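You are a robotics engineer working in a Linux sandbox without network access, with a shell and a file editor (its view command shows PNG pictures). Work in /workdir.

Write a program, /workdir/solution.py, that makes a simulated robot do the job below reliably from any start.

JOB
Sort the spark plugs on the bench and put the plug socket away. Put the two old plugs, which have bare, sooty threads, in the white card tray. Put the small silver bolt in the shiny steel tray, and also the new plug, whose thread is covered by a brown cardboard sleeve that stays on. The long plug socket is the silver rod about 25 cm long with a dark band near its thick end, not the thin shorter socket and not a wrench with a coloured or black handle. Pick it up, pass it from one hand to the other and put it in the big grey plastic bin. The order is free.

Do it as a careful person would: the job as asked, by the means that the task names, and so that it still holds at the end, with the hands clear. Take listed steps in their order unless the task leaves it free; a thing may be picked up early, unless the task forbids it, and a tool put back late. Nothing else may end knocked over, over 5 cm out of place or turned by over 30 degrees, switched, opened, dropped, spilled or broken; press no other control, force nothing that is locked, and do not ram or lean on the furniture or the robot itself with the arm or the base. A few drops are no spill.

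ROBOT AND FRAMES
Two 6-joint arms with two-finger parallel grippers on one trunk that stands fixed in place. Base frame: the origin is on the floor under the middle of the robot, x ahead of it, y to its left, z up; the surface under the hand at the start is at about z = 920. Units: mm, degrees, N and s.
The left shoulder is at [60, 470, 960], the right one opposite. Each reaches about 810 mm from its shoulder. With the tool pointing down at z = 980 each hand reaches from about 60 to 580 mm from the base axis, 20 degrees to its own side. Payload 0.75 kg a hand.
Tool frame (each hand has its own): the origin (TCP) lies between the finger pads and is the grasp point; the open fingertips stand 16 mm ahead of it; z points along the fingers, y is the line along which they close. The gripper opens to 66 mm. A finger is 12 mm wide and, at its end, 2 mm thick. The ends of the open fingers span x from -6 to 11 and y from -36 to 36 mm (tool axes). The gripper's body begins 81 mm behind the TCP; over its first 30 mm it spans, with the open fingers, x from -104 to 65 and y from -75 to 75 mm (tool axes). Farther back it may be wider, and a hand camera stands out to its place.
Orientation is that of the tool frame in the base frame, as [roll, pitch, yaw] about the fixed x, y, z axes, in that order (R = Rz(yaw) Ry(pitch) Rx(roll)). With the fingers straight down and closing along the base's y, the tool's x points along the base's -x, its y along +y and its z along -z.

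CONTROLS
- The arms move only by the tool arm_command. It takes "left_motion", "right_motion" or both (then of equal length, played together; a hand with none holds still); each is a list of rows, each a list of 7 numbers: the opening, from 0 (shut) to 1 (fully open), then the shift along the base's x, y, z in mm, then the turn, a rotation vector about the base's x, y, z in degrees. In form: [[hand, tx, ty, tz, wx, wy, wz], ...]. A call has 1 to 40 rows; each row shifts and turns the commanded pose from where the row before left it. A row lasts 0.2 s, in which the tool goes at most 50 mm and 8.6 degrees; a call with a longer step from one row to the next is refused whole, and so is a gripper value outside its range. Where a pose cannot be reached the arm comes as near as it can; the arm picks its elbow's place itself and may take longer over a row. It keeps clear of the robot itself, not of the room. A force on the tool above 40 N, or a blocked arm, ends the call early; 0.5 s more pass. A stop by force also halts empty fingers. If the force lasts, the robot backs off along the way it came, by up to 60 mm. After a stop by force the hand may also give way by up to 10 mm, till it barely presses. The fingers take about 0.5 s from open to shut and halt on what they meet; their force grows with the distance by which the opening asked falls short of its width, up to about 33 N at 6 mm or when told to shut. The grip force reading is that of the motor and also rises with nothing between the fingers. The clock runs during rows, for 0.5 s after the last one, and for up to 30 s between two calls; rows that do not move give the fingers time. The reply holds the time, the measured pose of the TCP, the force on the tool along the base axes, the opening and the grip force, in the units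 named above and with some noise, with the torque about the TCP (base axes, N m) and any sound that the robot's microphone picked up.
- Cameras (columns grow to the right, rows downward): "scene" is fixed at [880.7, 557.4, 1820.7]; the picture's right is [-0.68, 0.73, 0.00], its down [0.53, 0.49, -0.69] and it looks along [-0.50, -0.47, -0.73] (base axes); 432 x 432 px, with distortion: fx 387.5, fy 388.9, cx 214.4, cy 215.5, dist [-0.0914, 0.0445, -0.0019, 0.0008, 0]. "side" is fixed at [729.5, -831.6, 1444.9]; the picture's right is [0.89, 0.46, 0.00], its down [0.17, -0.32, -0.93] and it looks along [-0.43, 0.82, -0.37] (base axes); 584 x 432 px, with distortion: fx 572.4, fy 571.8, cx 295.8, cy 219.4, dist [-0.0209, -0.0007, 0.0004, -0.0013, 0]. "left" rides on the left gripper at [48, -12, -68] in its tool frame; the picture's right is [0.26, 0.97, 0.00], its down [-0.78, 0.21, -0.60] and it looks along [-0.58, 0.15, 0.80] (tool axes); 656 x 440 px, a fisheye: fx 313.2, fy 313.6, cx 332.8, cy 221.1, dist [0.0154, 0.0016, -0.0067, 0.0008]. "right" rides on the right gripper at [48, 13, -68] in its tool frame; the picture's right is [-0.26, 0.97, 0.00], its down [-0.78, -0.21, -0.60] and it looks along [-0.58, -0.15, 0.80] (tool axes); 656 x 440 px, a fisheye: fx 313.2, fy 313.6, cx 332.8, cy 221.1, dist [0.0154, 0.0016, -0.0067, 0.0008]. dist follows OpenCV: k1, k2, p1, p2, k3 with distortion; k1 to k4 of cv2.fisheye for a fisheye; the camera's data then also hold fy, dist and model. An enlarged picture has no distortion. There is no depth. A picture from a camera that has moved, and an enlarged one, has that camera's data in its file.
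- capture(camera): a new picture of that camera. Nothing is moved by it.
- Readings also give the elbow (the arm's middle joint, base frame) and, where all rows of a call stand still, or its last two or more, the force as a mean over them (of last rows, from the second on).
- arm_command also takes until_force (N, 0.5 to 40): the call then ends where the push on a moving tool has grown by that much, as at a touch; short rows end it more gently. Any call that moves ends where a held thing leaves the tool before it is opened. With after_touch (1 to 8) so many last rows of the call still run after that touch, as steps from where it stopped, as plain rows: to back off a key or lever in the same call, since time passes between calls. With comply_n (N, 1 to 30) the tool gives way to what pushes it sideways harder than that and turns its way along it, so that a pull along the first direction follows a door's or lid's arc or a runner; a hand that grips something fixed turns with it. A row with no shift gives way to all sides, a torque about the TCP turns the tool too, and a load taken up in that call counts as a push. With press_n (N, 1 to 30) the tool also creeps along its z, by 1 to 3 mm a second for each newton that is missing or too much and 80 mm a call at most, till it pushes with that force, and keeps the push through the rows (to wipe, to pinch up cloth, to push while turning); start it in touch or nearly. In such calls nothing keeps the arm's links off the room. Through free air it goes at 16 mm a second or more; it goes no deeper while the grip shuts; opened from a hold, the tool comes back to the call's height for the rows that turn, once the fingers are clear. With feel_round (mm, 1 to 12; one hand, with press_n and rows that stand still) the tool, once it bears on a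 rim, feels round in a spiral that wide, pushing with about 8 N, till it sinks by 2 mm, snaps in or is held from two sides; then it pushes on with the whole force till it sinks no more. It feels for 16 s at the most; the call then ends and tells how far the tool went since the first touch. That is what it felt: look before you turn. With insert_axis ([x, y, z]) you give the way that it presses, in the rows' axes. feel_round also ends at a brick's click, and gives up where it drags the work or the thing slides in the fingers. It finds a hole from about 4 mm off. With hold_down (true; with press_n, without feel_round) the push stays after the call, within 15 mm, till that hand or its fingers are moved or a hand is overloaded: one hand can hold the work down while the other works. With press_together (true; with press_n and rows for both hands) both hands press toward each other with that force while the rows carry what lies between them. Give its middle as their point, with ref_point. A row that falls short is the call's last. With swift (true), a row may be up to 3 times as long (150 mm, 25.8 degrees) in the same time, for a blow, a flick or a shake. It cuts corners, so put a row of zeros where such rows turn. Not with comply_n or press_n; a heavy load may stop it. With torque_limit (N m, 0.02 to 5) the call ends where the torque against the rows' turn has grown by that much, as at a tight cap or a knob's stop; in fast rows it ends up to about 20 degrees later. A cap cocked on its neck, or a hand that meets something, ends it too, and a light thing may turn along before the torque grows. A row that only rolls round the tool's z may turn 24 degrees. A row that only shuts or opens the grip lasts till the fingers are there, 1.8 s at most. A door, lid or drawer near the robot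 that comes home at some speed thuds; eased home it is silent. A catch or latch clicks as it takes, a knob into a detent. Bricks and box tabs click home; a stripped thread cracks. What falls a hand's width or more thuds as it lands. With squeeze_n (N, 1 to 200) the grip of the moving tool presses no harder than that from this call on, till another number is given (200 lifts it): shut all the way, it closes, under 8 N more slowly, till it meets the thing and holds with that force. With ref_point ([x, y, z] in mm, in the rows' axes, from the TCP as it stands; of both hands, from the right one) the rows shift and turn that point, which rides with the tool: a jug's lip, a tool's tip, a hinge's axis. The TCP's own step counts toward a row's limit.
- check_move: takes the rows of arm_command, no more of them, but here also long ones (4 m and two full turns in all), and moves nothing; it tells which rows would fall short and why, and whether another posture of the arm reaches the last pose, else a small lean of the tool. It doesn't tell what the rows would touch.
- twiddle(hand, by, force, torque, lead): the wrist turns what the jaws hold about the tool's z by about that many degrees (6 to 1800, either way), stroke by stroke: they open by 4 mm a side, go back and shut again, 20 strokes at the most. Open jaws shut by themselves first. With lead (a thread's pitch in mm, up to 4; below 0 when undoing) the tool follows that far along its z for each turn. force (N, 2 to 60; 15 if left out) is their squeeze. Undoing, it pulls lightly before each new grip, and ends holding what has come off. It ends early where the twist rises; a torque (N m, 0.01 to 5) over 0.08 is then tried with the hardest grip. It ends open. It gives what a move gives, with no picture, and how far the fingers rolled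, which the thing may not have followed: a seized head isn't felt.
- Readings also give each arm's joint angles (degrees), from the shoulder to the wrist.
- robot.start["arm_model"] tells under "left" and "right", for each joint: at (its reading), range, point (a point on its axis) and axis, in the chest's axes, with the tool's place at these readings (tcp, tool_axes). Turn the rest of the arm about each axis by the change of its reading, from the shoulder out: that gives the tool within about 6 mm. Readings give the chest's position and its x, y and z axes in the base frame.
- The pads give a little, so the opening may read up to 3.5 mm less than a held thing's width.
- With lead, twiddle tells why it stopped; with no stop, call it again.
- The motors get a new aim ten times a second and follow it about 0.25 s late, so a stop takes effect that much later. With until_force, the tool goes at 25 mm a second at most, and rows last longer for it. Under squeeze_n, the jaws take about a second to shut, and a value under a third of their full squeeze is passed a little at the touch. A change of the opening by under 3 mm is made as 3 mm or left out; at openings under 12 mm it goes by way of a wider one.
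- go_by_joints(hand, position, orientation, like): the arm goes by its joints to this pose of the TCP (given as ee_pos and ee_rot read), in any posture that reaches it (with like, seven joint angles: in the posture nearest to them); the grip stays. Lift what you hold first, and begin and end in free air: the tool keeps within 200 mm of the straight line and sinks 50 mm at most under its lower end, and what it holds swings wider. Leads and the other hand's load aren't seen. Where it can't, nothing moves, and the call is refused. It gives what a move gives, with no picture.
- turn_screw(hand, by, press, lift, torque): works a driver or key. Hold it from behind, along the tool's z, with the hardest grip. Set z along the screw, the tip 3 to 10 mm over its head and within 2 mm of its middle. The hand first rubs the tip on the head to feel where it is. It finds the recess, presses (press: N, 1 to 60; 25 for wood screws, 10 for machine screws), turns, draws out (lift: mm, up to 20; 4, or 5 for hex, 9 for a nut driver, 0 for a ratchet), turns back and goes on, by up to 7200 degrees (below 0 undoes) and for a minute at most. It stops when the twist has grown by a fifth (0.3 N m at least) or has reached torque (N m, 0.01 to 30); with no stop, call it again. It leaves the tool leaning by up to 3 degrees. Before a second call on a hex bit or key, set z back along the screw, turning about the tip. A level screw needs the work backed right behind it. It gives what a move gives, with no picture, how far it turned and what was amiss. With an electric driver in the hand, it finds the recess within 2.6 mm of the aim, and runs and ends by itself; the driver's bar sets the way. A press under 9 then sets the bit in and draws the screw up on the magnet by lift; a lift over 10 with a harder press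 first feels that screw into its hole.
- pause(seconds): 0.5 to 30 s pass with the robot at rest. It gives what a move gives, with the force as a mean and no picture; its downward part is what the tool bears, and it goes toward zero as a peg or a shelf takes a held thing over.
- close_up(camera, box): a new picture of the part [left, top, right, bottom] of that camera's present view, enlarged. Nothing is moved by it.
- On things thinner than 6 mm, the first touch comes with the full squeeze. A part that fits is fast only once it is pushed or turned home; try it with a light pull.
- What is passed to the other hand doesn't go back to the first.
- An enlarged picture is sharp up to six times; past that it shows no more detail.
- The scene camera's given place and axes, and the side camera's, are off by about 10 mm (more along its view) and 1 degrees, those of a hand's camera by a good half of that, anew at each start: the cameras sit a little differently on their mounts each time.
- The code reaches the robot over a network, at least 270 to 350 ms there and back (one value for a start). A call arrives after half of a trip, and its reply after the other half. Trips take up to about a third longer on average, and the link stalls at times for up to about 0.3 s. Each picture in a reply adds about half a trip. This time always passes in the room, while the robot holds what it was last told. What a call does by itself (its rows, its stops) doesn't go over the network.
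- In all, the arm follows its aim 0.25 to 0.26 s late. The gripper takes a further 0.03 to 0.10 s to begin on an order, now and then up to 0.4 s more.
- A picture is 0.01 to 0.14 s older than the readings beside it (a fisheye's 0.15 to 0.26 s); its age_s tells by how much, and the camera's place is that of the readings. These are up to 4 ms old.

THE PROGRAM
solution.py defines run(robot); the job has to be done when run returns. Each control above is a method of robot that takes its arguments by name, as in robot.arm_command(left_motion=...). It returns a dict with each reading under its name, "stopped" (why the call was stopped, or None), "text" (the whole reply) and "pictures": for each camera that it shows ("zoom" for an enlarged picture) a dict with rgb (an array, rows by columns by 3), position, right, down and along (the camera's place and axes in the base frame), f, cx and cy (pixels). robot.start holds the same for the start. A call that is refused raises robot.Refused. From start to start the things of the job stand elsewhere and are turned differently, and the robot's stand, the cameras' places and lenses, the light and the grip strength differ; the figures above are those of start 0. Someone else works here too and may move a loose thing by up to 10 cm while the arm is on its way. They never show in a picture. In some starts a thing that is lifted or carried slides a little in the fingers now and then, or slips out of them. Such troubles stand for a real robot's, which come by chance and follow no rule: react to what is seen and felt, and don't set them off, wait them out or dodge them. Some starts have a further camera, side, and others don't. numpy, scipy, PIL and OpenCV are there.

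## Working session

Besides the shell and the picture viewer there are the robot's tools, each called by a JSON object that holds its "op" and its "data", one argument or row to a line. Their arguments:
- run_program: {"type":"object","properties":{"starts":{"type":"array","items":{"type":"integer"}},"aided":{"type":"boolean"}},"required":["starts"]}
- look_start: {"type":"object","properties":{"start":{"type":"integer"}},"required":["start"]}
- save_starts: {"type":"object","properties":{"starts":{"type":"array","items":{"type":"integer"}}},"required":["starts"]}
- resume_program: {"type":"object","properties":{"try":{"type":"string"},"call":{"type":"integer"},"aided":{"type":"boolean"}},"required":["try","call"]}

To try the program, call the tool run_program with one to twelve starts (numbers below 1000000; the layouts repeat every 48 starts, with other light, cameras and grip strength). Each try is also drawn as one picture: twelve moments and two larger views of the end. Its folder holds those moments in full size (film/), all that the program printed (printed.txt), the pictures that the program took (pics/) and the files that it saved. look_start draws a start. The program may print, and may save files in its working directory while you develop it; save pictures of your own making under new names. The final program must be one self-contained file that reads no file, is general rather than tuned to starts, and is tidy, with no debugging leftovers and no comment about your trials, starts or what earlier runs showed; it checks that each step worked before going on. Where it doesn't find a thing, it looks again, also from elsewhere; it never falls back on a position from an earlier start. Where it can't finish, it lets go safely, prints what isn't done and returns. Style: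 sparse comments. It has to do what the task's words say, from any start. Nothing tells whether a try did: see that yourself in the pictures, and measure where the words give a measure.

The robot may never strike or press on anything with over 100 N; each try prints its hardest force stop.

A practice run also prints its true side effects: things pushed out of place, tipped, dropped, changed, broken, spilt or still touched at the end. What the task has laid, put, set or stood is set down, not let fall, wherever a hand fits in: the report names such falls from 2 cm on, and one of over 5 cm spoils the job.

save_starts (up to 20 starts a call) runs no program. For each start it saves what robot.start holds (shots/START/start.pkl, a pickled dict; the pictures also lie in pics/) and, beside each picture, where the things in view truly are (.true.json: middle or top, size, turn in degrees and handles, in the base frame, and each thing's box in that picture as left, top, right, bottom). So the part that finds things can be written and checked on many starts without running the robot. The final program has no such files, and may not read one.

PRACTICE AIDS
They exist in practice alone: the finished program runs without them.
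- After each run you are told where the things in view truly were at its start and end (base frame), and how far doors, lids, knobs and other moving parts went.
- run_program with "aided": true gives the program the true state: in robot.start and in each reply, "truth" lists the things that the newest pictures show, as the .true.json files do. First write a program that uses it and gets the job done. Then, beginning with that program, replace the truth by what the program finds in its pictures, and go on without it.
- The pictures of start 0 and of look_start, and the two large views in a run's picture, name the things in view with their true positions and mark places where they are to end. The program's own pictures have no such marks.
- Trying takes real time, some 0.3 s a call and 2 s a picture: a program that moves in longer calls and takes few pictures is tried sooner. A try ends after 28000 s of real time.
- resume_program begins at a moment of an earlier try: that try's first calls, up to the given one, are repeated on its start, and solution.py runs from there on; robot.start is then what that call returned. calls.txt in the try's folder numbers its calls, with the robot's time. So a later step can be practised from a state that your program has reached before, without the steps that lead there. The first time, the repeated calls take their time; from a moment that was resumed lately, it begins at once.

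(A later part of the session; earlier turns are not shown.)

```bash
cd /workdir/dev; cat p3_things.py p6_sight.py
```

```text
# ---------------------------------------------------------------- shapes of the robot

def loft(near, far, spacing=17):
    """Points on the skin of a body between two rectangles (z, x0, x1, y0, y1) of the tool frame."""
    near, far = np.array(near, float), np.array(far, float)
    levels = np.linspace(near, far, int(np.ceil(abs(far[0] - near[0]) / spacing)) + 1)
    points = []
    for i, (z, x0, x1, y0, y1) in enumerate(levels):
        xs, ys = (np.linspace(a, b, int(np.ceil(abs(b - a) / spacing)) + 1) for a, b in ((x0, x1), (y0, y1)))
        points += [(x, y, z) for x in xs for y in ys if i == 0 or x in (x0, x1) or y in (y0, y1)]
    return np.array(points)


FINGER = [loft((16, -2, 8, 0, 2), (-12, -12, 15, 2, 15), 10), loft((-12, -12, 15, 2, 15), (-38, -29, 26, 2, 27), 14),
          loft((-48, -29, 26, 2, 27), (-73, -22, 17, 2, 25))]
BODY = [loft((-73, -22, 17, -76, 76), (-102, -26, 21, -76, 76)),
        loft((-99, -42, 28, -55, 55), (-103, -42, 28, -55, 55), 24),
        loft((-66, 46, 58, -24, 24), (-92, 38, 65, -24, 24)),
        loft((-92, -110, -95, -25, 25), (-114, -120, -62, -25, 25)),
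        loft((-125, -100, 12, -25, 25), (-140, -72, 25, -32, 32), 24),
        loft((-165, -42, 32, -36, 36), (-218, -32, 32, -36, 36), 24)]


def fingers(opening):
    return [(part + [0, opening / 2, 0]) * [1, side, 1] for part in FINGER for side in (1, -1)]


def block(T, half):
    return carry(T, np.array([(x, y, z) for x in (-1, 1) for y in (-1, 1) for z in (-1, 1)]) * half)


def arm_parts(hand, tool, elbow, opening):
    """Convex pieces that cover one arm."""
    cube = block(pose(), 36)
    wrist = tool[:3, 3] - WRIST * tool[:3, 2]
    links = [(SHOULDER[hand] - 60 * UP, elbow), (elbow, wrist)]
    return ([carry(tool, part) for part in fingers(opening) + BODY]
            + [np.concatenate([cube + a, cube + b]) for a, b in links])


# ---------------------------------------------------------------- what the things look like

def strip(start, end, offsets, step=4):
    return np.array([(s, d, 90) for s in np.arange(start, end + 0.1, step) for d in offsets], float)


def flanks(start, end, offset, step=6):
    return strip(start, end, (-offset, offset), step)


def outline(half_x, half_y, corner=8, step=10):
    """Points (x, y, direction of the normal) on a rectangle's sides."""
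    xs, ys = (np.linspace(corner - h, h - corner, int(2 * h / step)) for h in (half_x, half_y))
    return np.array([(x, s * half_y, 90) for x in xs for s in (-1, 1)] + [(s * half_x, y, 0) for y in ys for s in (-1, 1)])


def plug_marks(look, start, end):
    z = [7]
    return [('white', z, strip(-35, -11, (-2, 2)), 1), ('wood', z, strip(-7, 12, (-3, 0, 3)), -1),
            ('wood', z, strip(-43, -39, [0]), -0.3), (look, z, strip(start, end, (-3, 3)), 2),
            (look, z, flanks(start, end, 15), -0.7), (look, z, strip(-35, -11, [0]), -0.5),
            ('wood', z, np.r_[flanks(-42, -14, 10), flanks(-6, 42, 14)], 1), ('wood', z, strip(-54, 54, [0], 108), 0.4),
            ('edge', z, np.r_[flanks(-36, -10, 6), flanks(-5, 42, 8)], 1)]


def contained_plug_marks(look, start, end):
    z = [7]
    return [('white', z, strip(-35, -11, (-2, 2)), 1), (look, z, strip(start, end, (-3, 3)), 2),
            (look, z, flanks(start, end, 15), -0.7), (look, z, strip(-35, -11, [0]), -0.5),
            ('edge', z, np.r_[flanks(-36, -10, 6), flanks(-5, 42, 8)], 1.5)]


def tray_marks(half_x, half_y, height, corner):
    top = [height]
    return [('grey', top, np.r_[outline(half_x - 5, half_y - 5, corner), outline(half_x - 25, half_y - 25)], 1),
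            ('wood', [0, height], outline(half_x + 6, half_y + 6, corner), 1),
            ('edge', top, outline(half_x - 1, half_y - 1, corner), 1.5)]


def bin_marks():
    rim = outline(116, 73.5)
    front = rim[:, 0] == 116
    notch = rim[front & (abs(rim[:, 1]) < 55)]
    return [('grey', [69, 125], np.r_[outline(109, 67, step=16), outline(80, 40, step=24)], 1),
            ('grey', [0], outline(109, 67, step=16), 1),
            ('wood', [0, 125], outline(126, 83, step=16), 1), ('edge', [125], rim[~front], 2),
            ('edge', [125], notch, -0.6), ('edge', [69], notch, 0.6), ('edge', [125], notch * [-1, 1, 1], 0.5)]


class Kind:
    """size is half the length and half the width; marks are (look, heights, points, weight) in the thing's frame."""

    def __init__(self, name, size, height, marks, sure, home=None, hold=None):
        self.name, self.size, self.height, self.marks = name, np.array(size, float), height, marks
        self.sure, self.home, self.hold, self.opening = sure, home, hold, 2 * size[1] + 19
        self.coarsest, self.flattest = min(4.5, 0.4 * size[1]), 0.52 if home else 0.2

    def contained(self, marks, sure):
        """Notes what it looks like on a container's floor."""
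        self.inside = Kind(self.name, self.size, self.height, marks, sure, self.home, self.hold)


WHITE_TRAY = Kind('white tray', (70, 45), 30, tray_marks(70, 45, 30, 6) + [
    ('dark', [30], outline(64, 39), -0.5), ('white', [0, 30], outline(50, 28), 0.3)], 0.74)
STEEL_TRAY = Kind('steel tray', (75, 55), 25, tray_marks(75, 55, 25, 16), 0.76)
BIN = Kind('bin', (117.5, 75), 125, bin_marks(), 0.45)
BIN_FOOT, BIN_SLOPE = np.array([-102.0, 0.0, 13.0]), 17
OLD_PLUG = Kind('old plug', (46, 7.5), 7.5, plug_marks('dark', 24, 40), 0.75, WHITE_TRAY, (-28, -2, 28, 10))
NEW_PLUG = Kind('new plug', (47, 7.5), 7.5, plug_marks('card', 18, 44), 0.72, STEEL_TRAY, (-28, -4, 0, 10))
BOLT = Kind('bolt', (14, 4), 4.5, [
    ('grey', [5], np.r_[strip(-11, 11, [0], 2), flanks(-11, -8, 2.5, 3)], 2), ('dark', [5], strip(-11, 11, [0]), -0.5),
    ('wood', [5], np.r_[flanks(-4, 14, 7.5, 3), flanks(-14, -6, 11, 4)], 1.2),
    ('wood', [5], strip(-19, 19, (-3, 3), 38), 0.8), ('clear', [5], outline(22, 15, 1, 2.5), 1.3),
    ('edge', [5], flanks(-3, 12, 3.5, 3), 0.7)], 0.78, STEEL_TRAY, (-8, -5, -2, 3))
SOCKET = Kind('plug socket', (125, 8), 9, [
    ('grey', [9], np.r_[strip(-115, 2, (-2, 2), 9), strip(68, 118, (-4, 4), 10)], 1.5),
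    ('dark', [9], strip(12, 58, (-3, 3), 4.6), 1.2),
    ('dark', [9], np.r_[strip(-40, -10, [0], 10), strip(-2, 6, [0], 2), strip(64, 68, [0], 2), strip(80, 110, [0], 10)], -0.7),
    ('wood', [9], np.r_[flanks(-95, 0, 13, 12), flanks(12, 120, 18, 12)], 1),
    ('wood', [9], strip(-136, 136, (-4, 4), 272), 0.6),
    ('edge', [9], np.r_[flanks(-98, 4, 6.5, 10), flanks(14, 120, 9.5, 10)], 1)], 0.65, BIN, (-20, 5, 22, 22))
OLD_PLUG.contained(contained_plug_marks('dark', 24, 40), 0.6)
NEW_PLUG.contained(contained_plug_marks('wood', 18, 44), 0.6)
BOLT.contained([('edge', [5], np.r_[flanks(-3, 12, 3.2, 2), flanks(-12, -8, 5, 2)], 2),
                ('edge', [5], np.array([(s, d, 0) for s in (-14, 14) for d in (-2, 0, 2)], float), 1),
                ('edge', [5], np.r_[flanks(18, 26, 3.2, 2), flanks(-26, -18, 4, 2)], -0.7)], 0.4)
SOCKET.contained([('dark', [9], strip(14, 54, (-3, 3), 5), 1), ('dark', [9], strip(72, 112, [0], 8), -0.5),
                  ('edge', [9], np.r_[flanks(-98, 4, 6, 10), flanks(14, 120, 9, 10)], 2)], 0.45)
WANTED = [BIN, WHITE_TRAY, STEEL_TRAY, SOCKET, NEW_PLUG, OLD_PLUG, OLD_PLUG, BOLT]


class Thing:
    """place is x, y and yaw; score tells how well it matched in the pictures, shown how much of it they showed."""

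    def __init__(self, kind, place, within=None, score=1.0, shown=1.0):
        self.kind, self.place, self.within = kind, np.array(place, float), within
        self.score, self.shown, self.awaits = score, shown, 0

    @property
    def axis(self):
        return self.floor(self.kind, self.within) @ shifted(self.frame, self.kind.height * UP)

    @staticmethod
    def floor(kind, container):
        """What takes a thing from lying on the bench to lying in a container: the plug socket lies aslant in the bin."""
        if container and container.kind is BIN and kind is SOCKET:
            foot = container.frame @ pose(p=BIN_FOOT)
            return foot @ pose(turn(1, -BIN_SLOPE)) @ pose(p=(BIN_FOOT[2] - kind.height) * UP) @ inverse(foot)
        return pose(p=2 * UP if container else 0 * UP)

    @property
    def frame(self):
        return pose(turn(2, self.place[2]), [*self.place[:2], BENCH])

    def outside(self, xy):
        """How far points lie outside the footprint; below zero within it."""
        x, y, c, s = np.float32([*self.place[:2], *self.frame[:2, 0]])
        dx, dy = xy[..., 0] - x, xy[..., 1] - y
        return np.maximum(abs(c * dx + s * dy) - float(self.kind.size[0]), abs(c * dy - s * dx) - float(self.kind.size[1]))

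    def hull(self, margin=0):
        middle = self.kind.height if self.kind.home else self.kind.height / 2
        return block(self.axis @ pose(p=(middle - self.kind.height) * UP), np.r_[self.kind.size, middle] + margin)

    def walls(self):
        x, y, z = *self.kind.size, self.kind.height / 2
        front = z / 2 if self.kind is BIN else z
        return [block(self.frame @ pose(p=(a * x, b * y, h)), (1 if a else x, 1 if b else y, h))
                for a, b, h in ((1, 0, front), (-1, 0, z), (0, 1, z), (0, -1, z))]


class Evidence:
    """What several views together show on level planes over a grid, each look rated from -1 to 1."""

    def __init__(self, views, grid, kind):
        self.views, self.grid, self.kind, self.planes = views, grid, kind, {}

    def plane(self, height):
        if height not in self.planes:
            total, seen = 0, 0
            for view in self.views:
                sheet = view.flat(self.grid, height, self.kind.coarsest, self.kind.flattest)
                weight = shrunk(sheet[..., 3] > 0.9, 3)[..., None].astype(np.float32)
                total, seen = total + weight * self.looks(sheet), seen + weight
            layers = blur(total / np.maximum(seen, 1), 0.9)
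            self.planes[height] = dict(zip(('wood', 'grey', 'white', 'dark', 'card', 'edge0', 'edge45'),
                                           cv2.split(layers)), seen=np.minimum(seen[..., 0], 1))
        return self.planes[height]

    def looks(self, sheet):
        light, yellow = sheet[..., 0], sheet[..., 1]
        wood = wood_of(sheet)
        plain = ramp(yellow, -0.3, -0.6)
        grey = np.maximum(plain, ramp(light, -0.9, -1.3)) * ramp(yellow, -3.8, -3)
        around = blur(yellow * wood, 25 / self.grid.step) / (blur(wood, 25 / self.grid.step) + 0.05)
        card = ramp(yellow - around, 0.1, 0.33) * ramp(light, -0.75, -0.45) * ramp(abs(sheet[..., 2]), 0.25, 0.15)
        classes = [wood * (1 - 0.5 * card), grey, plain * ramp(light, -0.25, 0.1), ramp(light, -0.6, -1.2), card]
        gx, gy = np.gradient(blur(np.dstack([light, 0.35 * np.clip(yellow, -2, 0.8)]), 0.8), axis=(0, 1))
        xx, yy, xy = (gx * gx).sum(-1), (gy * gy).sum(-1), (gx * gy).sum(-1)
        strength = xx + yy + 0.05 ** 2
        return np.dstack([2 * c - 1 for c in classes] + [(xx - yy) / strength, 2 * xy / strength]).astype(np.float32)

    def rate(self, marks, places, coverage=False):
        angle = np.radians(places[:, 2:3])
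        c, s = np.cos(angle), np.sin(angle)
        total = 0
        for look, heights, points, weight in marks:
            x, y = points[:, 0], points[:, 1]
            xy = np.stack([places[:, 0:1] + c * x - s * y, places[:, 1:2] + s * x + c * y], -1)
            if coverage:
                value, weight = self.grid.read(self.plane(heights[-1])['seen'], xy), abs(weight)
            elif look == 'edge':
                plane, twice = self.plane(heights[0]), 2 * (angle + np.radians(points[:, 2]))
                value = self.grid.read(plane['edge0'], xy) * np.cos(twice) + self.grid.read(plane['edge45'], xy) * np.sin(twice)
            elif look == 'clear':
                value = np.sort(self.grid.read(self.plane(heights[0])['wood'], xy), 1)[:, :2]
            else:
                value = np.max([self.grid.read(self.plane(z)[look], xy) for z in heights], 0)
            total = total + weight * value.mean(1)
        return total / sum(abs(mark[3]) for mark in marks)


def spot(kind, views, low, high, rng, within=None, facing=None):
    """The likeliest place of a kind of thing with its middle between low and high."""
    marks, reach = (kind.inside if within else kind).marks, length(kind.size)
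    step = 3.5 if kind.home is None else 1.5
    coarse = Evidence(views, Grid(np.subtract(low, reach + 15), np.add(high, reach + 15), step), kind)
    plane = coarse.plane(marks[0][1][-1])
    xy = Grid(low, high, 2 * step).xy
    if within:
        usable = (coarse.grid.read(plane['seen'], xy) > 0.5) & (within.outside(xy) < 0)
    else:
        near_wood = coarse.grid.read(blur(np.maximum(plane['wood'], 0), 60 / step), xy)
        usable = (coarse.grid.read(plane['wood'], xy) < 0.3) & (near_wood > 0.08)
    flips = [0, 180] if facing is None and (kind.home or kind is BIN) else [0]
    angles = (facing or 0) + np.arange(-90, flips[-1] + 90, min(3.4 * step / np.radians(reach), 15))
    seeds = np.array(np.broadcast_arrays(xy[usable][:, None, 0], xy[usable][:, None, 1], angles)).reshape(3, -1).T
    if not len(seeds):
        return Thing(kind, [*low, 0], within, 0, 0)
    for thinning, kept in ((5, 6000), (1, 600)):
        sparse = [(look, z, points[::thinning], weight) for look, z, points, weight in marks]
        seeds = seeds[np.argsort(-in_batches(lambda X: coarse.rate(sparse, X), seeds))[:kept]]
    spread = np.array([1.5 * step, 1.5 * step, 1.5 * step / np.radians(reach)])
    seeds = evolve(lambda X: coarse.rate(marks, X), apart(seeds, 24, 10, 20), spread, rng)[0]
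    found = [settle(kind, views, seed + np.outer(flips, UP), step, rng, within) for seed in apart(seeds, 4, 15, 360)]
    return max(found, key=lambda thing: thing.score)


def settle(kind, views, seeds, spread, rng, within=None, inertia=0.0):
    """The thing that fits best near some places; inertia is what each mm from the first of them costs."""
    marks, reach, seeds = (kind.inside if within else kind).marks, length(kind.size), np.array(seeds)
    grid = Grid(seeds[:, :2].min(0) - reach - 30, seeds[:, :2].max(0) + reach + 30, 0.8 if kind.home else 1.2)
    evidence = Evidence(views, grid, kind)
    spread = spread * np.array([1, 1, 1 / np.radians(reach)])
    best = evolve(lambda X: evidence.rate(marks, X) - inertia * length(X[:, :2] - seeds[0, :2]),
                  np.repeat(seeds, 3, 0), spread, rng, 14, shrink=0.05)[0][:1]
    shown = evidence.rate(marks, best, True)[0]
    thing = Thing(kind, best[0], within, evidence.rate(marks, best)[0] / max(shown, 0.7), shown)
    if kind.home and len(views) == 1:
        # the marks lie on its round back, which a slanting view shifts along its axis
        eye = carry(inverse(thing.frame), [views[0].eye[:3, 3]])[0]
        thing.place[:2] += 0.7 * kind.height * np.clip(eye[0] / length(eye[1:]), -1.6, 1.6) * thing.frame[:2, 0]
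    return thing


def apart(places, count, distance, angle):
    """The first places that differ from each other by a distance or an angle."""
    kept = places[:1]
    for place in places[1:]:
        if len(kept) < count and ((length(kept[:, :2] - place[:2]) > distance)
                                  | (abs((kept[:, 2] - place[2] + 180) % 360 - 180) > angle)).all():
            kept = np.vstack([kept, place])
    return kept


# ---------------------------------------------------------------- looking

WORK_LOW, WORK_HIGH = np.array([250.0, -720.0]), np.array([790.0, 720.0])


class Sight:
    """Takes pictures and gives them as views with corrected poses, blind where the robot is in the way."""

    def __init__(self, robot, arms, rig, rng):
        self.robot, self.arms, self.rig, self.rng = robot, arms, rig, rng
        self.scene = robot.start['pictures']['scene']
        self.size = np.array(self.scene['rgb'].shape[1::-1])
        self.chart = None

    def zoom(self, low, high):
        box = [int(v) for v in (*np.maximum(low, 0), *np.minimum(high, self.size))]
        return self.robot.close_up(camera='scene', box=box)['pictures']['zoom']

    def from_scene(self, picture):
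        return View(picture, self.rig.scene(), [part for arm in self.arms.values() for part in arm.parts() + arm.load()])

    def overview(self):
        """The whole bench, stitched out of close-ups. The first one is kept as the chart of its grain."""
        pixels = project(self.scene, self.rig.scene(), Grid(WORK_LOW, WORK_HIGH, 20).points()).reshape(-1, 2)
        side = self.size.min() / 4
        cells, counts = np.unique(pixels[((pixels > 0) & (pixels < self.size - 12)).all(1)] // side, axis=0, return_counts=True)
        view = self.from_scene(stitch([self.zoom(cell * side - 3, cell * side + side + 3) for cell in cells[counts > 3]]))
        self.chart = self.chart or view
        return view

    def around(self, point, radius=250):
        eye = self.rig.scene()
        half = min(self.scene['f'] * radius / length(point - eye[:3, 3]), self.size.min() / 2)
        middle = np.clip(project(self.scene, eye, point), half, self.size - half)
        return self.from_scene(self.zoom(middle - half, middle + half))

    def capture(self, arm):
        return self.robot.capture(camera=arm.hand)['pictures'][arm.hand]

    def from_hand(self, arm, picture=None):
        """A view from a hand's camera; each one that matches the chart improves the rig's calibration."""
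        picture, hand = picture or self.capture(arm), arm.hand
        other = self.arms[OTHER[hand]]
        view = View(picture, self.rig.eye(hand, arm.q),
                    arm.parts()[:2 * len(FINGER)] + arm.load() + other.parts() + other.load())
        spread = [12, 12, 8, 4, 4, 4] if len(self.rig.matches[hand]) < 2 else [5, 5, 4, 1, 1, 1]
        self.chart.eye = self.rig.scene()
        fit, points = match_grain(view, self.chart, np.array(spread, float), self.rng)
        if fit > 0.4:
            self.rig.learn(hand, arm.q, view.eye, self.chart.eye, points, self.rng)
        view.eye, self.chart.eye = self.rig.eye(hand, arm.q), self.rig.scene()
        return view


class Bench:
    """What lies where."""

    def __init__(self, rng):
        self.rng, self.things, self.hints, self.edge = rng, [], [], None

    def find_edge(self, overview):
        """Finds where the bench begins, along x."""
        grid = Grid(WORK_LOW - 60, WORK_HIGH, 4)
        sheet = overview.flat(grid)
        share = (wood_of(sheet) * sheet[..., 3]).sum(1) / (sheet[..., 3].sum(1) + 20)
        self.edge = grid.xy[np.argmax(share > 0.4), 0, 0]

    def first(self, kind):
        return next((thing for thing in self.things if thing.kind is kind), None)

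    def missing(self):
        wanted = list(WANTED)
        for thing in self.things:
            wanted.remove(thing.kind)
        return wanted

    def unsorted(self):
        return [t for t in self.things if t.kind.home and not (t.within and t.within.kind is t.kind.home)]

    def obstacles(self, but=None):
        return [obstacle(thing) for thing in self.things if thing is not but]

    def forget(self, thing):
        self.things.remove(thing)
        self.hints.append(thing.place[:2])

    def blind(self, views, kind, but=None, within=None):
        """The views without the things that may hide one of this kind or be taken for it."""
        others = [t for t in self.things if t is not but and t is not within and (kind.home or not t.kind.home)]
        views = [view.without([t.hull(2) for t in others]) for view in views]
        return [view.into(within.hull(5), within.walls(), Thing.floor(kind, within)) for view in views] if within else views

    def add(self, thing):
        self.things.append(thing)
        for content in self.things:
            if content.within and content.within.kind is thing.kind:
                before, content.within = content.within, thing
                self.carry_along(content, before, thing.place)

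    def search(self, views, low=WORK_LOW, high=WORK_HIGH, skip=()):
        """Looks on the bare bench for what is missing; doubtful finds are noted as hints."""
        kinds = self.missing()
        for kind in skip:
            kinds.remove(kind)
        for kind in kinds:
            first = np.maximum(low, [self.edge + 0.7 * kind.size[1], WORK_LOW[1]])
            last = np.minimum(high, WORK_HIGH - (70 if kind.home else 0))
            if (last - first).min() < 10:
                continue
            thing = spot(kind, self.blind(views, kind), first, last, self.rng)
            if thing.score > kind.sure:
                self.add(thing)
            elif thing.score > kind.sure - 0.15:
                self.hints.append(thing.place[:2])

    def search_in(self, container, views):
        middle, reach = container.place[:2], length(container.kind.size)
        for kind in self.missing():
            if kind.home:
                thing = spot(kind, self.blind(views, kind, None, container), middle - reach, middle + reach, self.rng, container)
                if thing.score > kind.inside.sure + 0.1:
                    self.add(thing)

    @staticmethod
    def carry_along(content, container, place):
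        twist = (place[2] - container.place[2] + 90) % 180 - 90
        offset = turn(2, twist)[:2, :2] @ (content.place[:2] - container.place[:2])
        content.place = np.r_[place[:2] + offset, content.place[2] + twist]

    def move(self, thing, place):
        if not thing.kind.home:
            place = np.r_[place[:2], thing.place[2] + (place[2] - thing.place[2] + 90) % 180 - 90]
        for content in self.things:
            if content.within is thing:
                self.carry_along(content, thing, place)
        thing.place = place

    def locate(self, thing, views):
        """What the views show at or near a thing's place, each by itself or else all together."""
        kind, within, middle = thing.kind, thing.within, thing.place[:2]
        views, sure = self.blind(views, kind, thing, within), (kind.inside if within else kind).sure
        sights = []
        for group in [[view] for view in views] + [views] * (len(views) > 1):
            sights.append(settle(kind, group, [thing.place], 4, self.rng, within, 0 if kind.home else 0.006))
            if sights[-1].shown > 0.8 and sights[-1].score > (0.7 if kind is BIN else sure):
                return sights[-1]
        if sights[-1].shown < 0.6:
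            return sights[-1]
        found = max((sight for sight in sights if sight.shown >= 0.6), key=lambda sight: sight.score)
        other = spot(kind, views, middle - 115, middle + 115, self.rng, within, thing.place[2] if kind is BIN else None)
        return other if other.shown > 0.7 and other.score > max(found.score + 0.08, sure - 0.04) else found

    def track(self, thing, views):
        """Follows a thing to where the views show it, and tells whether they do; forgets it if it is gone."""
        found = self.locate(thing, views)
        seen = found.shown >= 0.6 and found.score > (thing.kind.inside if thing.within else thing.kind).sure - 0.12
        if seen:
            self.move(thing, found.place)
        elif found.shown > 0.75 and not thing.within:
            self.forget(thing)
        return seen

    def update(self, views, middle=None):
        """Tracks all that stands on the bare bench, or only what is near a point; returns what was seen."""
        near = [t for t in self.things if not t.within and (middle is None or t.outside(middle[:2]) < 200)]
        return [t for t in sorted(near, key=lambda t: WANTED.index(t.kind)) if self.track(t, views)]

    def free_places(self, kind, views, wish, origin):
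        """Stretches of bare bench that would take a thing, nearest to a point first, and then the place it came from."""
        site = Kind('bench', kind.size + [16, 24], 0, [], 0)
        x, y = site.size
        marks = [('clear', [0], strip(-x, x, np.linspace(-y, y, 7), 8), 1)]
        places = self.rng.uniform([self.edge + 70, -500, 0], [620, 500, 180], (6000, 3))
        evidence = Evidence(self.blind(views, kind), Grid(WORK_LOW - 100, WORK_HIGH, 3), site)
        places = places[evidence.rate(marks, places) > 0.1]
        places = apart(places[np.argsort(length(places[:, :2] - wish))], 6, 50, 45)
        return [Thing(site, place) for place in [*places, origin]]
```

```bash
cd /workdir/dev; cat p4_plan.py dbg.py lg.sh
```

```text
# ---------------------------------------------------------------- clearance

DOWN = turn(1, 180)
ALONG = np.array([1.0, 0.0, 0.0])
BODY_POINTS = np.concatenate(BODY)
FOREARM_POINTS = loft((30, -38, 38, -38, 38), (-210, -38, 38, -38, 38), 40)
UNFIT = 100.0  # a cost from here on marks a plan that can't be carried out


class Capsule:
    def __init__(self, a, b, radius):
        self.a, self.way, self.radius = np.float32(a), np.float32(b - a), radius
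        self.top = max(a[2], b[2]) + radius

    def distance(self, points, over):
        d = points - self.a
        d -= np.clip(d @ self.way / (self.way @ self.way), 0, 1)[:, None] * self.way
        return np.sqrt(np.einsum('ij,ij->i', d, d)) - self.radius


class Box:
    """A container: solid, except for a hand that is over it, which has its walls to keep from."""

    def __init__(self, thing):
        self.thing, self.top = thing, BENCH + thing.kind.height

    def distance(self, points, over):
        out = self.thing.outside(points[:, :2])
        out = np.where(self.thing.outside(over) < 0, np.maximum(-out - 2.5, out - 45), out)
        above = points[:, 2] - self.top
        return np.hypot(np.maximum(out, 0), np.maximum(above, 0)) + np.minimum(np.maximum(out, above), 0)


def obstacle(thing):
    if thing.kind.home is None:
        return Box(thing)
    half, radius = thing.kind.size
    return Capsule(*carry(thing.axis, [(radius - half) * ALONG, (half - radius) * ALONG]), radius)


def gap(obstacles, points, tool):
    """For each pose of the tool, the least distance between its points and the obstacles."""
    least = np.full(points.shape[:2], 40, np.float32)
    points = points.astype(np.float32)
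    for ceiling in (BENCH + 60, np.inf):
        group = [o for o in obstacles if (o.top < BENCH + 35) == np.isfinite(ceiling)]
        rows, columns = np.nonzero(points[..., 2] < min(ceiling, max([o.top for o in group], default=0) + 40))
        if len(rows):
            some, over = points[rows, columns], tool[:, :2, 3].astype(np.float32)[rows]
            least[rows, columns] = np.min([least[rows, columns]] + [o.distance(some, over) for o in group], 0)
    return least.min(1)


def spine(kind):
    """Points along a thing's axis."""
    half = kind.size[0] - 0.6 * kind.size[1]
    return np.linspace(-half, half, int(half / 7) + 2)[:, None] * ALONG


def shortfall(slack, wanted):
    return 4 * (np.maximum(wanted - slack, 0) / wanted) ** 2 + UNFIT * (slack < 0)


def grip_of(along, pitch, flip, bite):
    """The tool's pose in the frame of a thing's axis, with the fingertips' lower corner by bite past that axis."""
    R = turn(2, flip) @ turn(1, pitch) @ DOWN
    depth = (bite - 5 * abs(np.sin(np.radians(pitch)))) / np.cos(np.radians(pitch))
    point = PAD - np.multiply.outer(depth, UP)
    return pose(R, np.multiply.outer(along, ALONG) - (R @ point[..., None])[..., 0])


def bite_on_bench(kind, roll):
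    roll = np.radians(roll)
    return (kind.height - (kind.size[1] + 1) * abs(np.sin(roll))) / np.cos(roll)


def backed(tool, distance):
    return shifted(tool, -distance * tool[..., :3, 2])


def way_in(tool, rise, back=55):
    """The poses by which the tool comes to a place, ending with it."""
    above = shifted(tool, rise)
    return [backed(above, back), above, shifted(tool, rise / 2), tool]


class Grasp:
    """A hand's hold on a thing; grip is the tool's pose in the frame of the thing's axis, up to a roll about it."""

    def __init__(self, hand, kind, grip):
        self.hand, self.kind, self.grip = hand, kind, grip

    def points(self, tool):
        return carry(tool @ inverse(self.grip), spine(self.kind))


# ---------------------------------------------------------------- planning

Plan = collections.namedtuple('Plan', 'cost X way grasp')


class Planner:
    """Searches for hand poses that the arms reach and that keep clear of the things."""

    def __init__(self, rig, rng):
        self.rig, self.rng, self.edge = rig, rng, 0.0

    def room(self, q, tool, opening, obstacles):
        """The distance of a hand and its forearm from the obstacles and the bench."""
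        wrist = tool[:, :3, 3] - WRIST * tool[:, :3, 2]
        forearm = carry(pose(turn(2, q[:, 0]) @ turn(1, q[:, 1] + q[:, 2]), wrist), FOREARM_POINTS)
        body = np.concatenate([carry(tool, BODY_POINTS), forearm], 1)
        points = np.concatenate([carry(tool, np.concatenate(fingers(opening))), body], 1)
        return np.minimum(gap(obstacles, points, tool), body[..., 2].min(1) - BENCH - 8)

    def strain(self, hand, tools, opening, obstacles, grasp=None, wanted=12, stretch=6):
        """The cost of a row of poses: the worst of them counts. stretch is how readily the elbow straightens."""
        joints = [self.rig.joints(hand, tool) for tool in tools]
        cost = shortfall(np.min([joint_room(q) for q in joints], 0), 8)
        fit = cost < UNFIT
        cost[~fit] += UNFIT
        cost += length(np.maximum([STRETCHED + 5, 40] - np.min(joints, 0)[:, [2, 4]], 0) / [stretch, 15]) ** 2
        if fit.any():
            slack = [self.room(q[fit], tool[fit], opening, obstacles) for q, tool in zip(joints, tools)]
            if grasp:
                slack += [gap(obstacles, grasp.points(tool)[fit], tool[fit]) - grasp.kind.size[1] for tool in tools]
            cost[fit] += shortfall(np.min(slack, 0), wanted)
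        return cost

    def search(self, cost, low, high, choices=(), seed=None):
        """Minimises cost between bounds; the entries listed in choices take only one of their bounds."""
        low, high, choices = np.array(low, float), np.array(high, float), list(choices)
        spread = (high - low) / 7
        spread[choices] = 0

        def score(X):
            return -in_batches(cost, np.clip(X, low, high), 400)

        if seed is not None:
            found, marks = evolve(score, [seed], spread / 5, self.rng, 8, 30, 0.2)
            return np.clip(found[0], low, high), -marks[0]
        best = np.zeros((0, len(low)))
        for effort in (1, 4):
            seeds = self.rng.uniform(low, high, (1000 * effort, len(low)))
            seeds[:, choices] = np.where(seeds > (low + high) / 2, high, low)[:, choices]
            seeds = evolve(score, seeds[np.argsort(-score(seeds))[:12 * effort]], spread, self.rng, 7, 14, 0.3)[0]
            best, marks = evolve(score, np.r_[best[:1], seeds[:2 + effort]], spread / 3, self.rng, 14, 30, 0.1)
            if not 5 < -marks[0] < 2.5 * UNFIT:
                break
        return np.clip(best[0], low, high), -marks[0]

    def pick(self, hand, thing, X, obstacles):
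        """The grasp, the way to it and their cost, for X = (along, pitch, flip, roll)."""
        along, pitch, flip, roll = X.T
        kind = thing.kind
        grasp = Grasp(hand, kind, grip_of(along, pitch, flip, bite_on_bench(kind, roll)))
        rise = 25 if thing.within is None else thing.within.kind.height + 8
        way = way_in(thing.axis @ pose(turn(0, roll)) @ grasp.grip, rise * UP)
        cost = (self.strain(hand, way, kind.opening, obstacles) + ((along - kind.hold[1]) / kind.hold[3]) ** 2
                + (pitch / 35) ** 2 + (roll / kind.height / 1.6) ** 2)
        return grasp, way, cost

    def lay(self, grasp, site, X, obstacles):
        """The way to set a thing down at a site and its cost, for X = (x, y, yaw, roll, slope, lift)."""
        x, y, yaw, roll, slope, lift = X.T
        kind, opening, lift = grasp.kind, grasp.kind.opening - 9, np.maximum(lift, 0)
        tool = site.frame @ pose(turn(2, yaw) @ turn(1, slope) @ turn(0, roll), np.c_[x, y, 0 * x]) @ grasp.grip
        lowest = np.minimum(carry(tool, np.concatenate(fingers(opening)[:2]))[..., 2].min(1),
                            grasp.points(tool)[..., 2].min(1) - kind.height)
        fall = BENCH - lowest - kind.height + lift
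        tool = shifted(tool, np.outer(BENCH + 2 - lowest + lift, UP))
        way = way_in(tool, np.outer(np.maximum(max(site.kind.height, 20) + 9 - lift, 10), UP))
        ends = carry(inverse(site.frame), grasp.points(tool)[:, [0, -1]])[..., :2]
        cost = (self.strain(grasp.hand, way, opening, obstacles, grasp, 9, 10) + (roll / 25) ** 2 + (fall / 7) ** 2
                + np.maximum(fall - 13, 0) + (x / 40) ** 2 + (y / 40) ** 2
                + shortfall((site.kind.size - abs(ends)).min((1, 2)) - kind.size[1] - 2, 15))
        if site.awaits > 1:
            cost += (np.maximum(15 + kind.size[0] * abs(np.sin(np.radians(yaw))) - abs(y), 0) / 7) ** 2
        return way, cost

    def lean(self, grasp, crate, X, obstacles):
        """The way to lay the plug socket from the bin's back wall up onto its front lip, and its cost.

        X = (y, yaw, end, roll, tilt, lift, swing); tilt and lift raise it from where it will rest.
        It comes in level, rolled farther by swing.
        """
        y, yaw, end, roll, tilt, lift, swing = X.T
        tilt, lift = np.maximum(tilt, 0), np.maximum(lift, 0)
        R = turn(2, yaw) @ turn(1, -BIN_SLOPE - tilt)
        foot = BIN_FOOT + np.c_[0 * y, y - 120 * np.sin(np.radians(yaw)), lift]
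        axis = crate.frame @ pose(R @ turn(2, end) @ turn(0, roll), foot + SOCKET.size[0] * R[..., 0])
        tool = axis @ grasp.grip
        facing = crate.frame[:3, :3]
        level = facing @ turn(2, yaw) @ turn(0, swing) @ np.swapaxes(facing @ R, 1, 2) @ tool[:, :3, :3]
        above = pose(level, tool[:, :3, 3] + 35 * facing[:, 0] + np.outer(112 - lift - 2.4 * tilt, UP))
        way = [above, above, shifted(tool, facing @ [25, 0, 35]), tool]
        fall = lift + 2.1 * tilt
        cost = (self.strain(grasp.hand, way[1:], SOCKET.opening, obstacles, stretch=8) + (fall / 6) ** 2
                + np.maximum(fall - 13, 0) + (roll / 25) ** 2 + (swing / 30) ** 2 + (y / 14) ** 2 + (yaw / 7) ** 2)
        return way, cost

    def put(self, site):
        """The function that plans a thing's way into this site, with its bounds and choices."""
        if site.kind is BIN:
            return self.lean, [-25, -10, 0, -35, -3, -5, -30], [25, 10, 180, 35, 9, 18, 30], [2]
        x, y = site.kind.size - 15
        return self.lay, [-x, -y, -200, -50, -20, -15], [x, y, 200, 50, 20, 35], []

    def plan_put(self, grasp, site, obstacles, seed=None):
        lay, low, high, choices = self.put(site)
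        X, cost = self.search(lambda X: lay(grasp, site, X, obstacles)[1], low, high, choices, seed)
        return Plan(cost, X, [tool[0] for tool in lay(grasp, site, X[None], obstacles)[0]], grasp)

    def plan_pick(self, hand, thing, site, obstacles, seed=None, reach=None):
        """Plans a grasp; with a site, one that also suits setting the thing down there."""
        reach = reach or thing.kind.hold[0:3:2]
        lay, low, high, choices = self.put(site) if site else (None, [], [], [])

        def cost(X):
            grasp, _, total = self.pick(hand, thing, X[:, :4], obstacles)
            return total + (lay(grasp, site, X[:, 4:], obstacles)[1] if site else 0)

        X, total = self.search(cost, [reach[0], -50, 0, -35, *low], [reach[1], 40, 180, 35, *high],
                               [2, *(4 + i for i in choices)], seed)
        grasp, way, _ = self.pick(hand, thing, X[None, :4], obstacles)
        return Plan(total, X, [tool[0] for tool in way], Grasp(hand, thing.kind, grasp.grip[0]))

    def plan_taking(self, hand, crate, obstacles, flip):
        """Plans the receiving hand's grasp on the plug socket's dark band so that it suits the bin."""
        _, low, high, _ = self.put(crate)

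        def grasp(X):
            return Grasp(hand, SOCKET, grip_of(X[..., 0], X[..., 1], flip + 0 * X[..., 0], 13))

        def cost(X):
            return self.lean(grasp(X), crate, X[:, 2:], obstacles)[1] + (X[:, 0] / 30) ** 2 + (X[:, 1] / 35) ** 2

        X, total = self.search(cost, [17, -45, *low], [24, 45, *high], [4])
        return Plan(total, X, None, grasp(X))

    def plan_meeting(self, giving, taking, obstacles):
        """Plans the handover; its way holds the giving and the receiving hand's pose."""
        skin = np.concatenate(fingers(SOCKET.opening) + fingers(FULL_OPEN) + BODY)
        angles = np.arange(0, 361, 10)
        berth = cKDTree(carry(giving.grip, skin)).query(carry(pose(turn(0, angles)) @ taking.grip, skin))[0].min(1)
        berth -= 10 + np.maximum(80 - np.minimum(angles, 360 - angles), 0)

        def poses(X):
            axis = pose(turn(2, X[..., 3]) @ turn(1, X[..., 4]) @ turn(0, X[..., 5]), X[..., :3])
            return axis @ giving.grip, axis @ pose(turn(0, X[..., 6])) @ taking.grip

        def cost(X):
            giver, taker = poses(X)
            rod = giving.points(giver)
            return (self.strain(giving.hand, [giver, backed(giver, 70)], FULL_OPEN, obstacles, wanted=25)
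                    + self.strain(taking.hand, [taker, backed(taker, 70)], FULL_OPEN, obstacles, wanted=25)
                    + shortfall(np.minimum(gap(obstacles, rod, giver), rod[..., 2].min(1) - BENCH - 30) - 15, 25)
                    + shortfall(np.interp(X[:, 6], angles, berth), 18)
                    + ((X[:, 2] - BENCH) / 110) ** 2 + (X[:, 4] / 12) ** 2 + (np.maximum(self.edge + 130 - X[:, 0], 0) / 50) ** 2)

        X, total = self.search(cost, [self.edge + 40, -200, BENCH + 55, -220, -20, -90, 80],
                               [self.edge + 250, 200, BENCH + 260, 220, 20, 90, 280])
        return Plan(total, X, poses(X), taking)

    def plan_receiving(self, giving, crate, obstacles):
        """The best handover of the plug socket from this grasp."""
        options = []
        for flip in (0, 180):
            taking = self.plan_taking(OTHER[giving.hand], crate, obstacles, flip)
            if taking.cost < UNFIT:
                meeting = self.plan_meeting(giving, taking.grasp, obstacles)
                taking = meeting._replace(cost=meeting.cost + taking.cost)
            options.append(taking)
        return min(options, key=lambda plan: plan.cost)

    def plan_look(self, hand, point, distance, obstacles, grasp):
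        """Plans a pose from which the hand's camera sees a point clear of the fingers."""
        camera = self.rig.mounts[hand][:3, 3]
        sight = camera + np.outer(np.linspace(0, distance, 12), turn(1, -14) @ UP)

        def tool(X):
            R = turn(2, X[..., 0]) @ turn(1, -X[..., 1]) @ turn(2, X[..., 2] - X[..., 0]) @ turn(1, -14) @ DOWN
            return pose(R, point - R @ sight[-1])

        def cost(X):
            T = tool(X)
            blocked = gap(obstacles, carry(T, sight[:-2]), pose(p=np.tile(point, (len(X), 1))))
            return (self.strain(hand, [T], FULL_OPEN, obstacles, grasp, 35) + (X[:, 1] / 20) ** 2
                    + (self.rig.joints(hand, T)[:, 5] / 90) ** 2 + np.maximum(25 - blocked, 0) / 8)

        X, total = self.search(cost, [-180, 0, -150], [180, 50, 150])
        return Plan(total, X, [tool(X)], None)

    def route(self, hand, start, goal, opening, obstacles, grasp):
        """A way through free air between two sets of joint angles; a load is kept low and over the bench."""
        straight = np.array([start] * 3 + along_path([start, goal], 28) + [goal] * 2)
        wanted = 15 if grasp else 28

        def slack(Q):
            tool = self.rig.tool(hand, Q)
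            points = carry(tool, [PAD])
            if grasp:
                held = grasp.points(tool)
                droop = 0.13 * length(held - points) if grasp.kind is SOCKET else 0
                points = np.concatenate([points, held - np.multiply.outer(droop + grasp.kind.size[1], UP)], 1)
            return np.min([self.room(Q, tool, opening, obstacles), gap(obstacles, points, tool), 4 * joint_room(Q) + wanted,
                           points[..., 2].min(1) - BENCH - 12, points[..., 0].min(1) - 120], 0)

        least = slack(straight)
        if not grasp and least.min() > wanted - 5:
            return [goal]
        offsets = np.array([(out, up) for out in range(-120, 61, 30) for up in (*range(-45, 45, 9), *range(45, 220, 25))])
        outward = turn(2, straight[:, 0])[:, None, :, 0]
        tools = shifted(self.rig.tool(hand, straight)[:, None], offsets[:, :1] * outward)
        Q = self.rig.joints(hand, tools)
        Q[..., 1] -= np.degrees(offsets[:, 1] / length(tools[..., :3, 3] - SHOULDER[hand]))
        room = in_batches(slack, Q.reshape(-1, 6), 400).reshape(Q.shape[:2])
        costs = (0.1 * np.maximum(wanted - room, 0) ** 2 + (offsets ** 2).sum(1) / 100 ** 2
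                 + (np.maximum(STRETCHED + 4 - Q[..., 2], 0) / 8) ** 2)
        if grasp:
            middle = (self.rig.tool(hand, Q) @ inverse(grasp.grip))[..., :3, 3]
            costs += (middle[..., 2] - BENCH) / 50 + (np.maximum(self.edge + 70 - middle[..., 0], 0) / 40) ** 2
        steps = length(offsets[:, None] - offsets)
        steps = np.where(steps < 40, (steps / 30) ** 2, 1e6)
        home = length(offsets).argmin()
        total, came_from = steps[home], []
        for cost in costs[1:-1]:
            options = (total + cost)[:, None] + steps
            total, came_from = options.min(0), [options.argmin(0)] + came_from
        chosen = list(itertools.accumulate(came_from, lambda i, before: before[i], initial=home))[:0:-1]
        rows = np.arange(1, len(Q) - 1)
        if room[rows, chosen].min() < min(least[0], least[-1], 6) - 4:
            raise Trouble(f'no free way for the {hand} arm')
        return [*Q[rows, chosen], goal]

# ---- dev only
import pickle, time, traceback, os
np.set_printoptions(suppress=True, linewidth=220, precision=1)
NAMES = {OLD_PLUG: ['old number 1 spark plug', 'old number 2 spark plug'], NEW_PLUG: ['new spark plug'], BOLT: ['coil bolt'], SOCKET: ['long spark plug socket'], WHITE_TRAY: ['white card tray'], STEEL_TRAY: ['steel parts tray'], BIN: ['parts bin']}
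ALLN = sum(NAMES.values(), [])
class Spy:
    def __init__(s, robot):
        s.r, s.start, s.Refused, s.n, s.job, s.t, s.target = robot, robot.start, robot.Refused, 0, None, 0, None
        s.T = {t['name']: t for t in robot.start.get('truth') or []}; s.f = open('log.txt', 'w'); s.g = open('force.txt', 'w')
    def log(s, *a): print('#%d %.0fs' % (s.n, s.t), *a, file=s.f, flush=True)
    def __getattr__(s, name):
        def call(**k):
            r = getattr(s.r, name)(**k); s.n += 1; s.t = r.get('time', s.t)
            if r.get('stopped') or 'out of reach' in r['text'] or 'sound' in r['text'] or 'heard' in r['text']:
                s.log('!!', [l[:130] for l in r['text'].split('\n') if not l.startswith(('left_', 'right_', 'chest', 'time', 'left joints', 'right joints', 'stops so'))], 'elbows', r['left_joint angles'][3], r['right_joint angles'][3])
            if name == 'arm_command':
                h = list(k)[0].split('_')[0]; print(s.n, h, *r[h + '_joint angles'], *r[h + '_ft_force'], file=s.g, flush=True)
            if name == 'go_by_joints': s.log('reset', k['hand'], np.subtract(r[k['hand'] + '_ee_pos'], k['position']), 'was', carry(forward(s.job.arms[k['hand']].q)[0], [[0, 0, 0]])[0] + SHOULDER[k['hand']] - k['position'], r['text'][:60].replace('\n', ' '))
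            for t in r.get('truth') or []:
                if t['name'] in ALLN:
                    old = s.T.get(t['name']); s.T[t['name']] = t
                    held = [a for a in s.job.arms.values() if a.grasp and t['name'] in NAMES[a.grasp.kind]]
                    if old and not held and length(np.subtract(old['centre'], t['centre'])) > 4:
                        s.log('  truth moved', t['name'], old['centre'], t['centre'], t['yaw'], 'tilt', t['tilt'], 'hands', r.get('left_ee_pos'), r.get('right_ee_pos'))
            return r
        return call
SPY = None
def watch(cls, name, after):
    f = getattr(cls, name)
    def g(self, *a, **k):
        t = time.process_time(); r = f(self, *a, **k); m = after(self, r, *a, **k)
        if m is not None: SPY.log(name, m, '(%.1fs)' % (time.process_time() - t) if time.process_time() - t > 1 else '')
        return r
    setattr(cls, name, g)
def err(t):
    c = [SPY.T[n]['centre'] for n in NAMES.get(t.kind, []) if n in SPY.T]
    return '%s%s%s' % (t.kind.name, t.place.round(), ' err%s' % min((t.place[:2] - x[:2] for x in c), key=length).round() if c else '')
def keep(v, tag, extra=None):
    p = dict(v.picture); p['rgb'] = cv2.imencode('.png', p['rgb'])[1]
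    j = SPY.job
    pickle.dump(dict(n=SPY.n, tag=tag, pic=p, eye=v.eye, seen=cv2.imencode('.png', v.seen)[1], T=dict(SPY.T), extra=extra,
                     things=[(t.kind.name, t.place, t.within.kind.name if t.within else None) for t in j.bench.things],
                     arms={h: (a.tool, a.width, a.grasp and (a.grasp.kind.name, a.grasp.grip)) for h, a in j.arms.items()}), open('v%03d_%s.pkl' % (SPY.n, tag), 'wb'))
def inhand(a):
    if not a.grasp: return ''
    ax = a.tool @ inverse(a.grasp.grip); c = [SPY.T[n] for n in NAMES[a.grasp.kind] if n in SPY.T]
    if not c: return ''
    t = min(c, key=lambda t: length(ax[:3, 3] - t['centre']))
    return 'held err%s slope %.0f/%.0f' % (np.round(t['centre'] - ax[:3, 3]), np.degrees(np.arccos(ax[2, 0])), t['tilt'])
_mg = match_grain
def match_grain(view, chart, spread, rng):
    e = view.eye; r = _mg(view, chart, spread, rng); d = between(e, view.eye); SPY.fit = 'fit %.2f %.1fmm %.1fdeg' % (r[0], length(d[:3]), length(d[3:])); return r
watch(Sight, 'from_hand', lambda s, r, a, *x: (keep(r, a.hand), '%s %s %s' % (a.hand, SPY.fit, inhand(a)))[1])
watch(Sight, 'from_scene', lambda s, r, p: keep(r, 'over' if 'covered' in p else 'scene'))
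watch(Rig, 'fit_mount', lambda s, r, *a: '%.2f' % r)
watch(Bench, 'search', lambda s, r, *a, **k: ' '.join([t.kind.name[:5] + ' %.2f' % t.score + err(t).split('err')[-1].replace('.', '').replace('  ', ' ') for t in s.things if t.score != 1] + ['MISSING ' + k.name for k in s.missing()]))
watch(Bench, 'move', lambda s, r, t, p: None)
watch(Job, 'approach', lambda s, r, a, t, *x: '%s %s cost %.1f %s miss %s' % (a.hand, t.kind.name, r.cost, r.X.round(), a.miss(r.way[1])))
watch(Job, 'check_hold', lambda s, r, a, g: '%s w %.1f %s' % (a.hand, a.width, inhand(a)) if a.grasp else None)
watch(Bench, 'locate', lambda s, r, t, v: '%s %.2f shown %.2f%s moved %.0f' % (err(r), r.score, r.shown, ' in' if t.within else '', length(r.place[:2] - t.place[:2])) if t.within or t is SPY.target or length(r.place[:2] - t.place[:2]) > 12 and r.shown > .6 or r.shown > .6 and r.score < t.kind.sure else None)
watch(Bench, 'search_in', lambda s, r, c, v: [err(t) + ' %.2f' % t.score for t in s.things if t.within is c])
watch(Bench, 'forget', lambda s, r, t: err(t))
watch(Job, 'look_at', lambda s, r, xy, *a, **k: '%s %d' % (np.round(xy), len(r)))
_ap = Job.approach
def approach(j, a, t, *x):
    SPY.target = t; return _ap(j, a, t, *x)
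Job.approach = approach
watch(Planner, 'route', lambda s, r, h, a, b, o, ob, g: 'heights %s' % (s.rig.tool(h, np.array(r))[::2, 2, 3] - BENCH).round().astype(int) if len(r) > 1 else None)
watch(Bench, 'find_edge', lambda s, r, v: s.edge)
watch(Job, 'face_bin', lambda s, r, v: s.faced and err(s.faced) + ' true yaw %s' % (SPY.T.get('parts bin', {}).get('yaw', 0) - 90))
def lagrow(a, r, c, *x, **k):
    builtins.print(SPY.n, a.hand, 'free' if k.get('free', x[1] if len(x) > 1 else True) else 'touch', 'q', a.q.round(1), 'miss', (a.q - c[-1]).round(1), 'lag', (a.q - a.aim).round(1), file=LAG, flush=True)
import builtins; LAG = open('lag.txt', 'w')
watch(Arm, 'follow', lagrow)
_so = Arm.set_opening
def set_opening(a, o):
    SPY.log('grip', a.hand, '%.0f' % o, 'pad', carry(a.tool, [PAD])[0]); _so(a, o)
Arm.set_opening = set_opening
def print(*a, **k):
    import builtins
    if 'file' not in k: SPY.log('PRINT', *a)
    builtins.print(*a, **k)
_init = Job.__init__
def init(j, robot): _init(j, robot); SPY.job = j
Job.__init__ = init
_run = run
def run(robot):
    global SPY
    SPY = Spy(robot); t = time.time()
    try: _run(SPY)
    except Exception:
        SPY.log(traceback.format_exc()[-700:]); raise SystemExit('crash, see log')
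    finally: SPY.log('end cpu %.0f wall %.0f' % (time.process_time(), time.time() - t))
#!/bin/bash
# lg.sh run from to
awk -v a=${2:-0} -v b=${3:-9999} '{n=substr($1,2)+0; if ($1 ~ /^#/ && (n<a || n>b)) next; print}' /workdir/runs/$1/log.txt | grep -v "fit_mount\|grip .* 66 \|from_hand [a-z]* fit [^h]*$\|route bent${4:+\|$4}" | sed 's/stopped in //; s/ (the readings are from after the stop)//; s/; the commanded pose is now the measured one//; s/the force on the tool passed its limit at/F/; s/\. / /g; s/\.\]/]/g; s/  */ /g; s/\[ /[/g; s/ ([0-9.]*s)$//' | cut -c1-190
```

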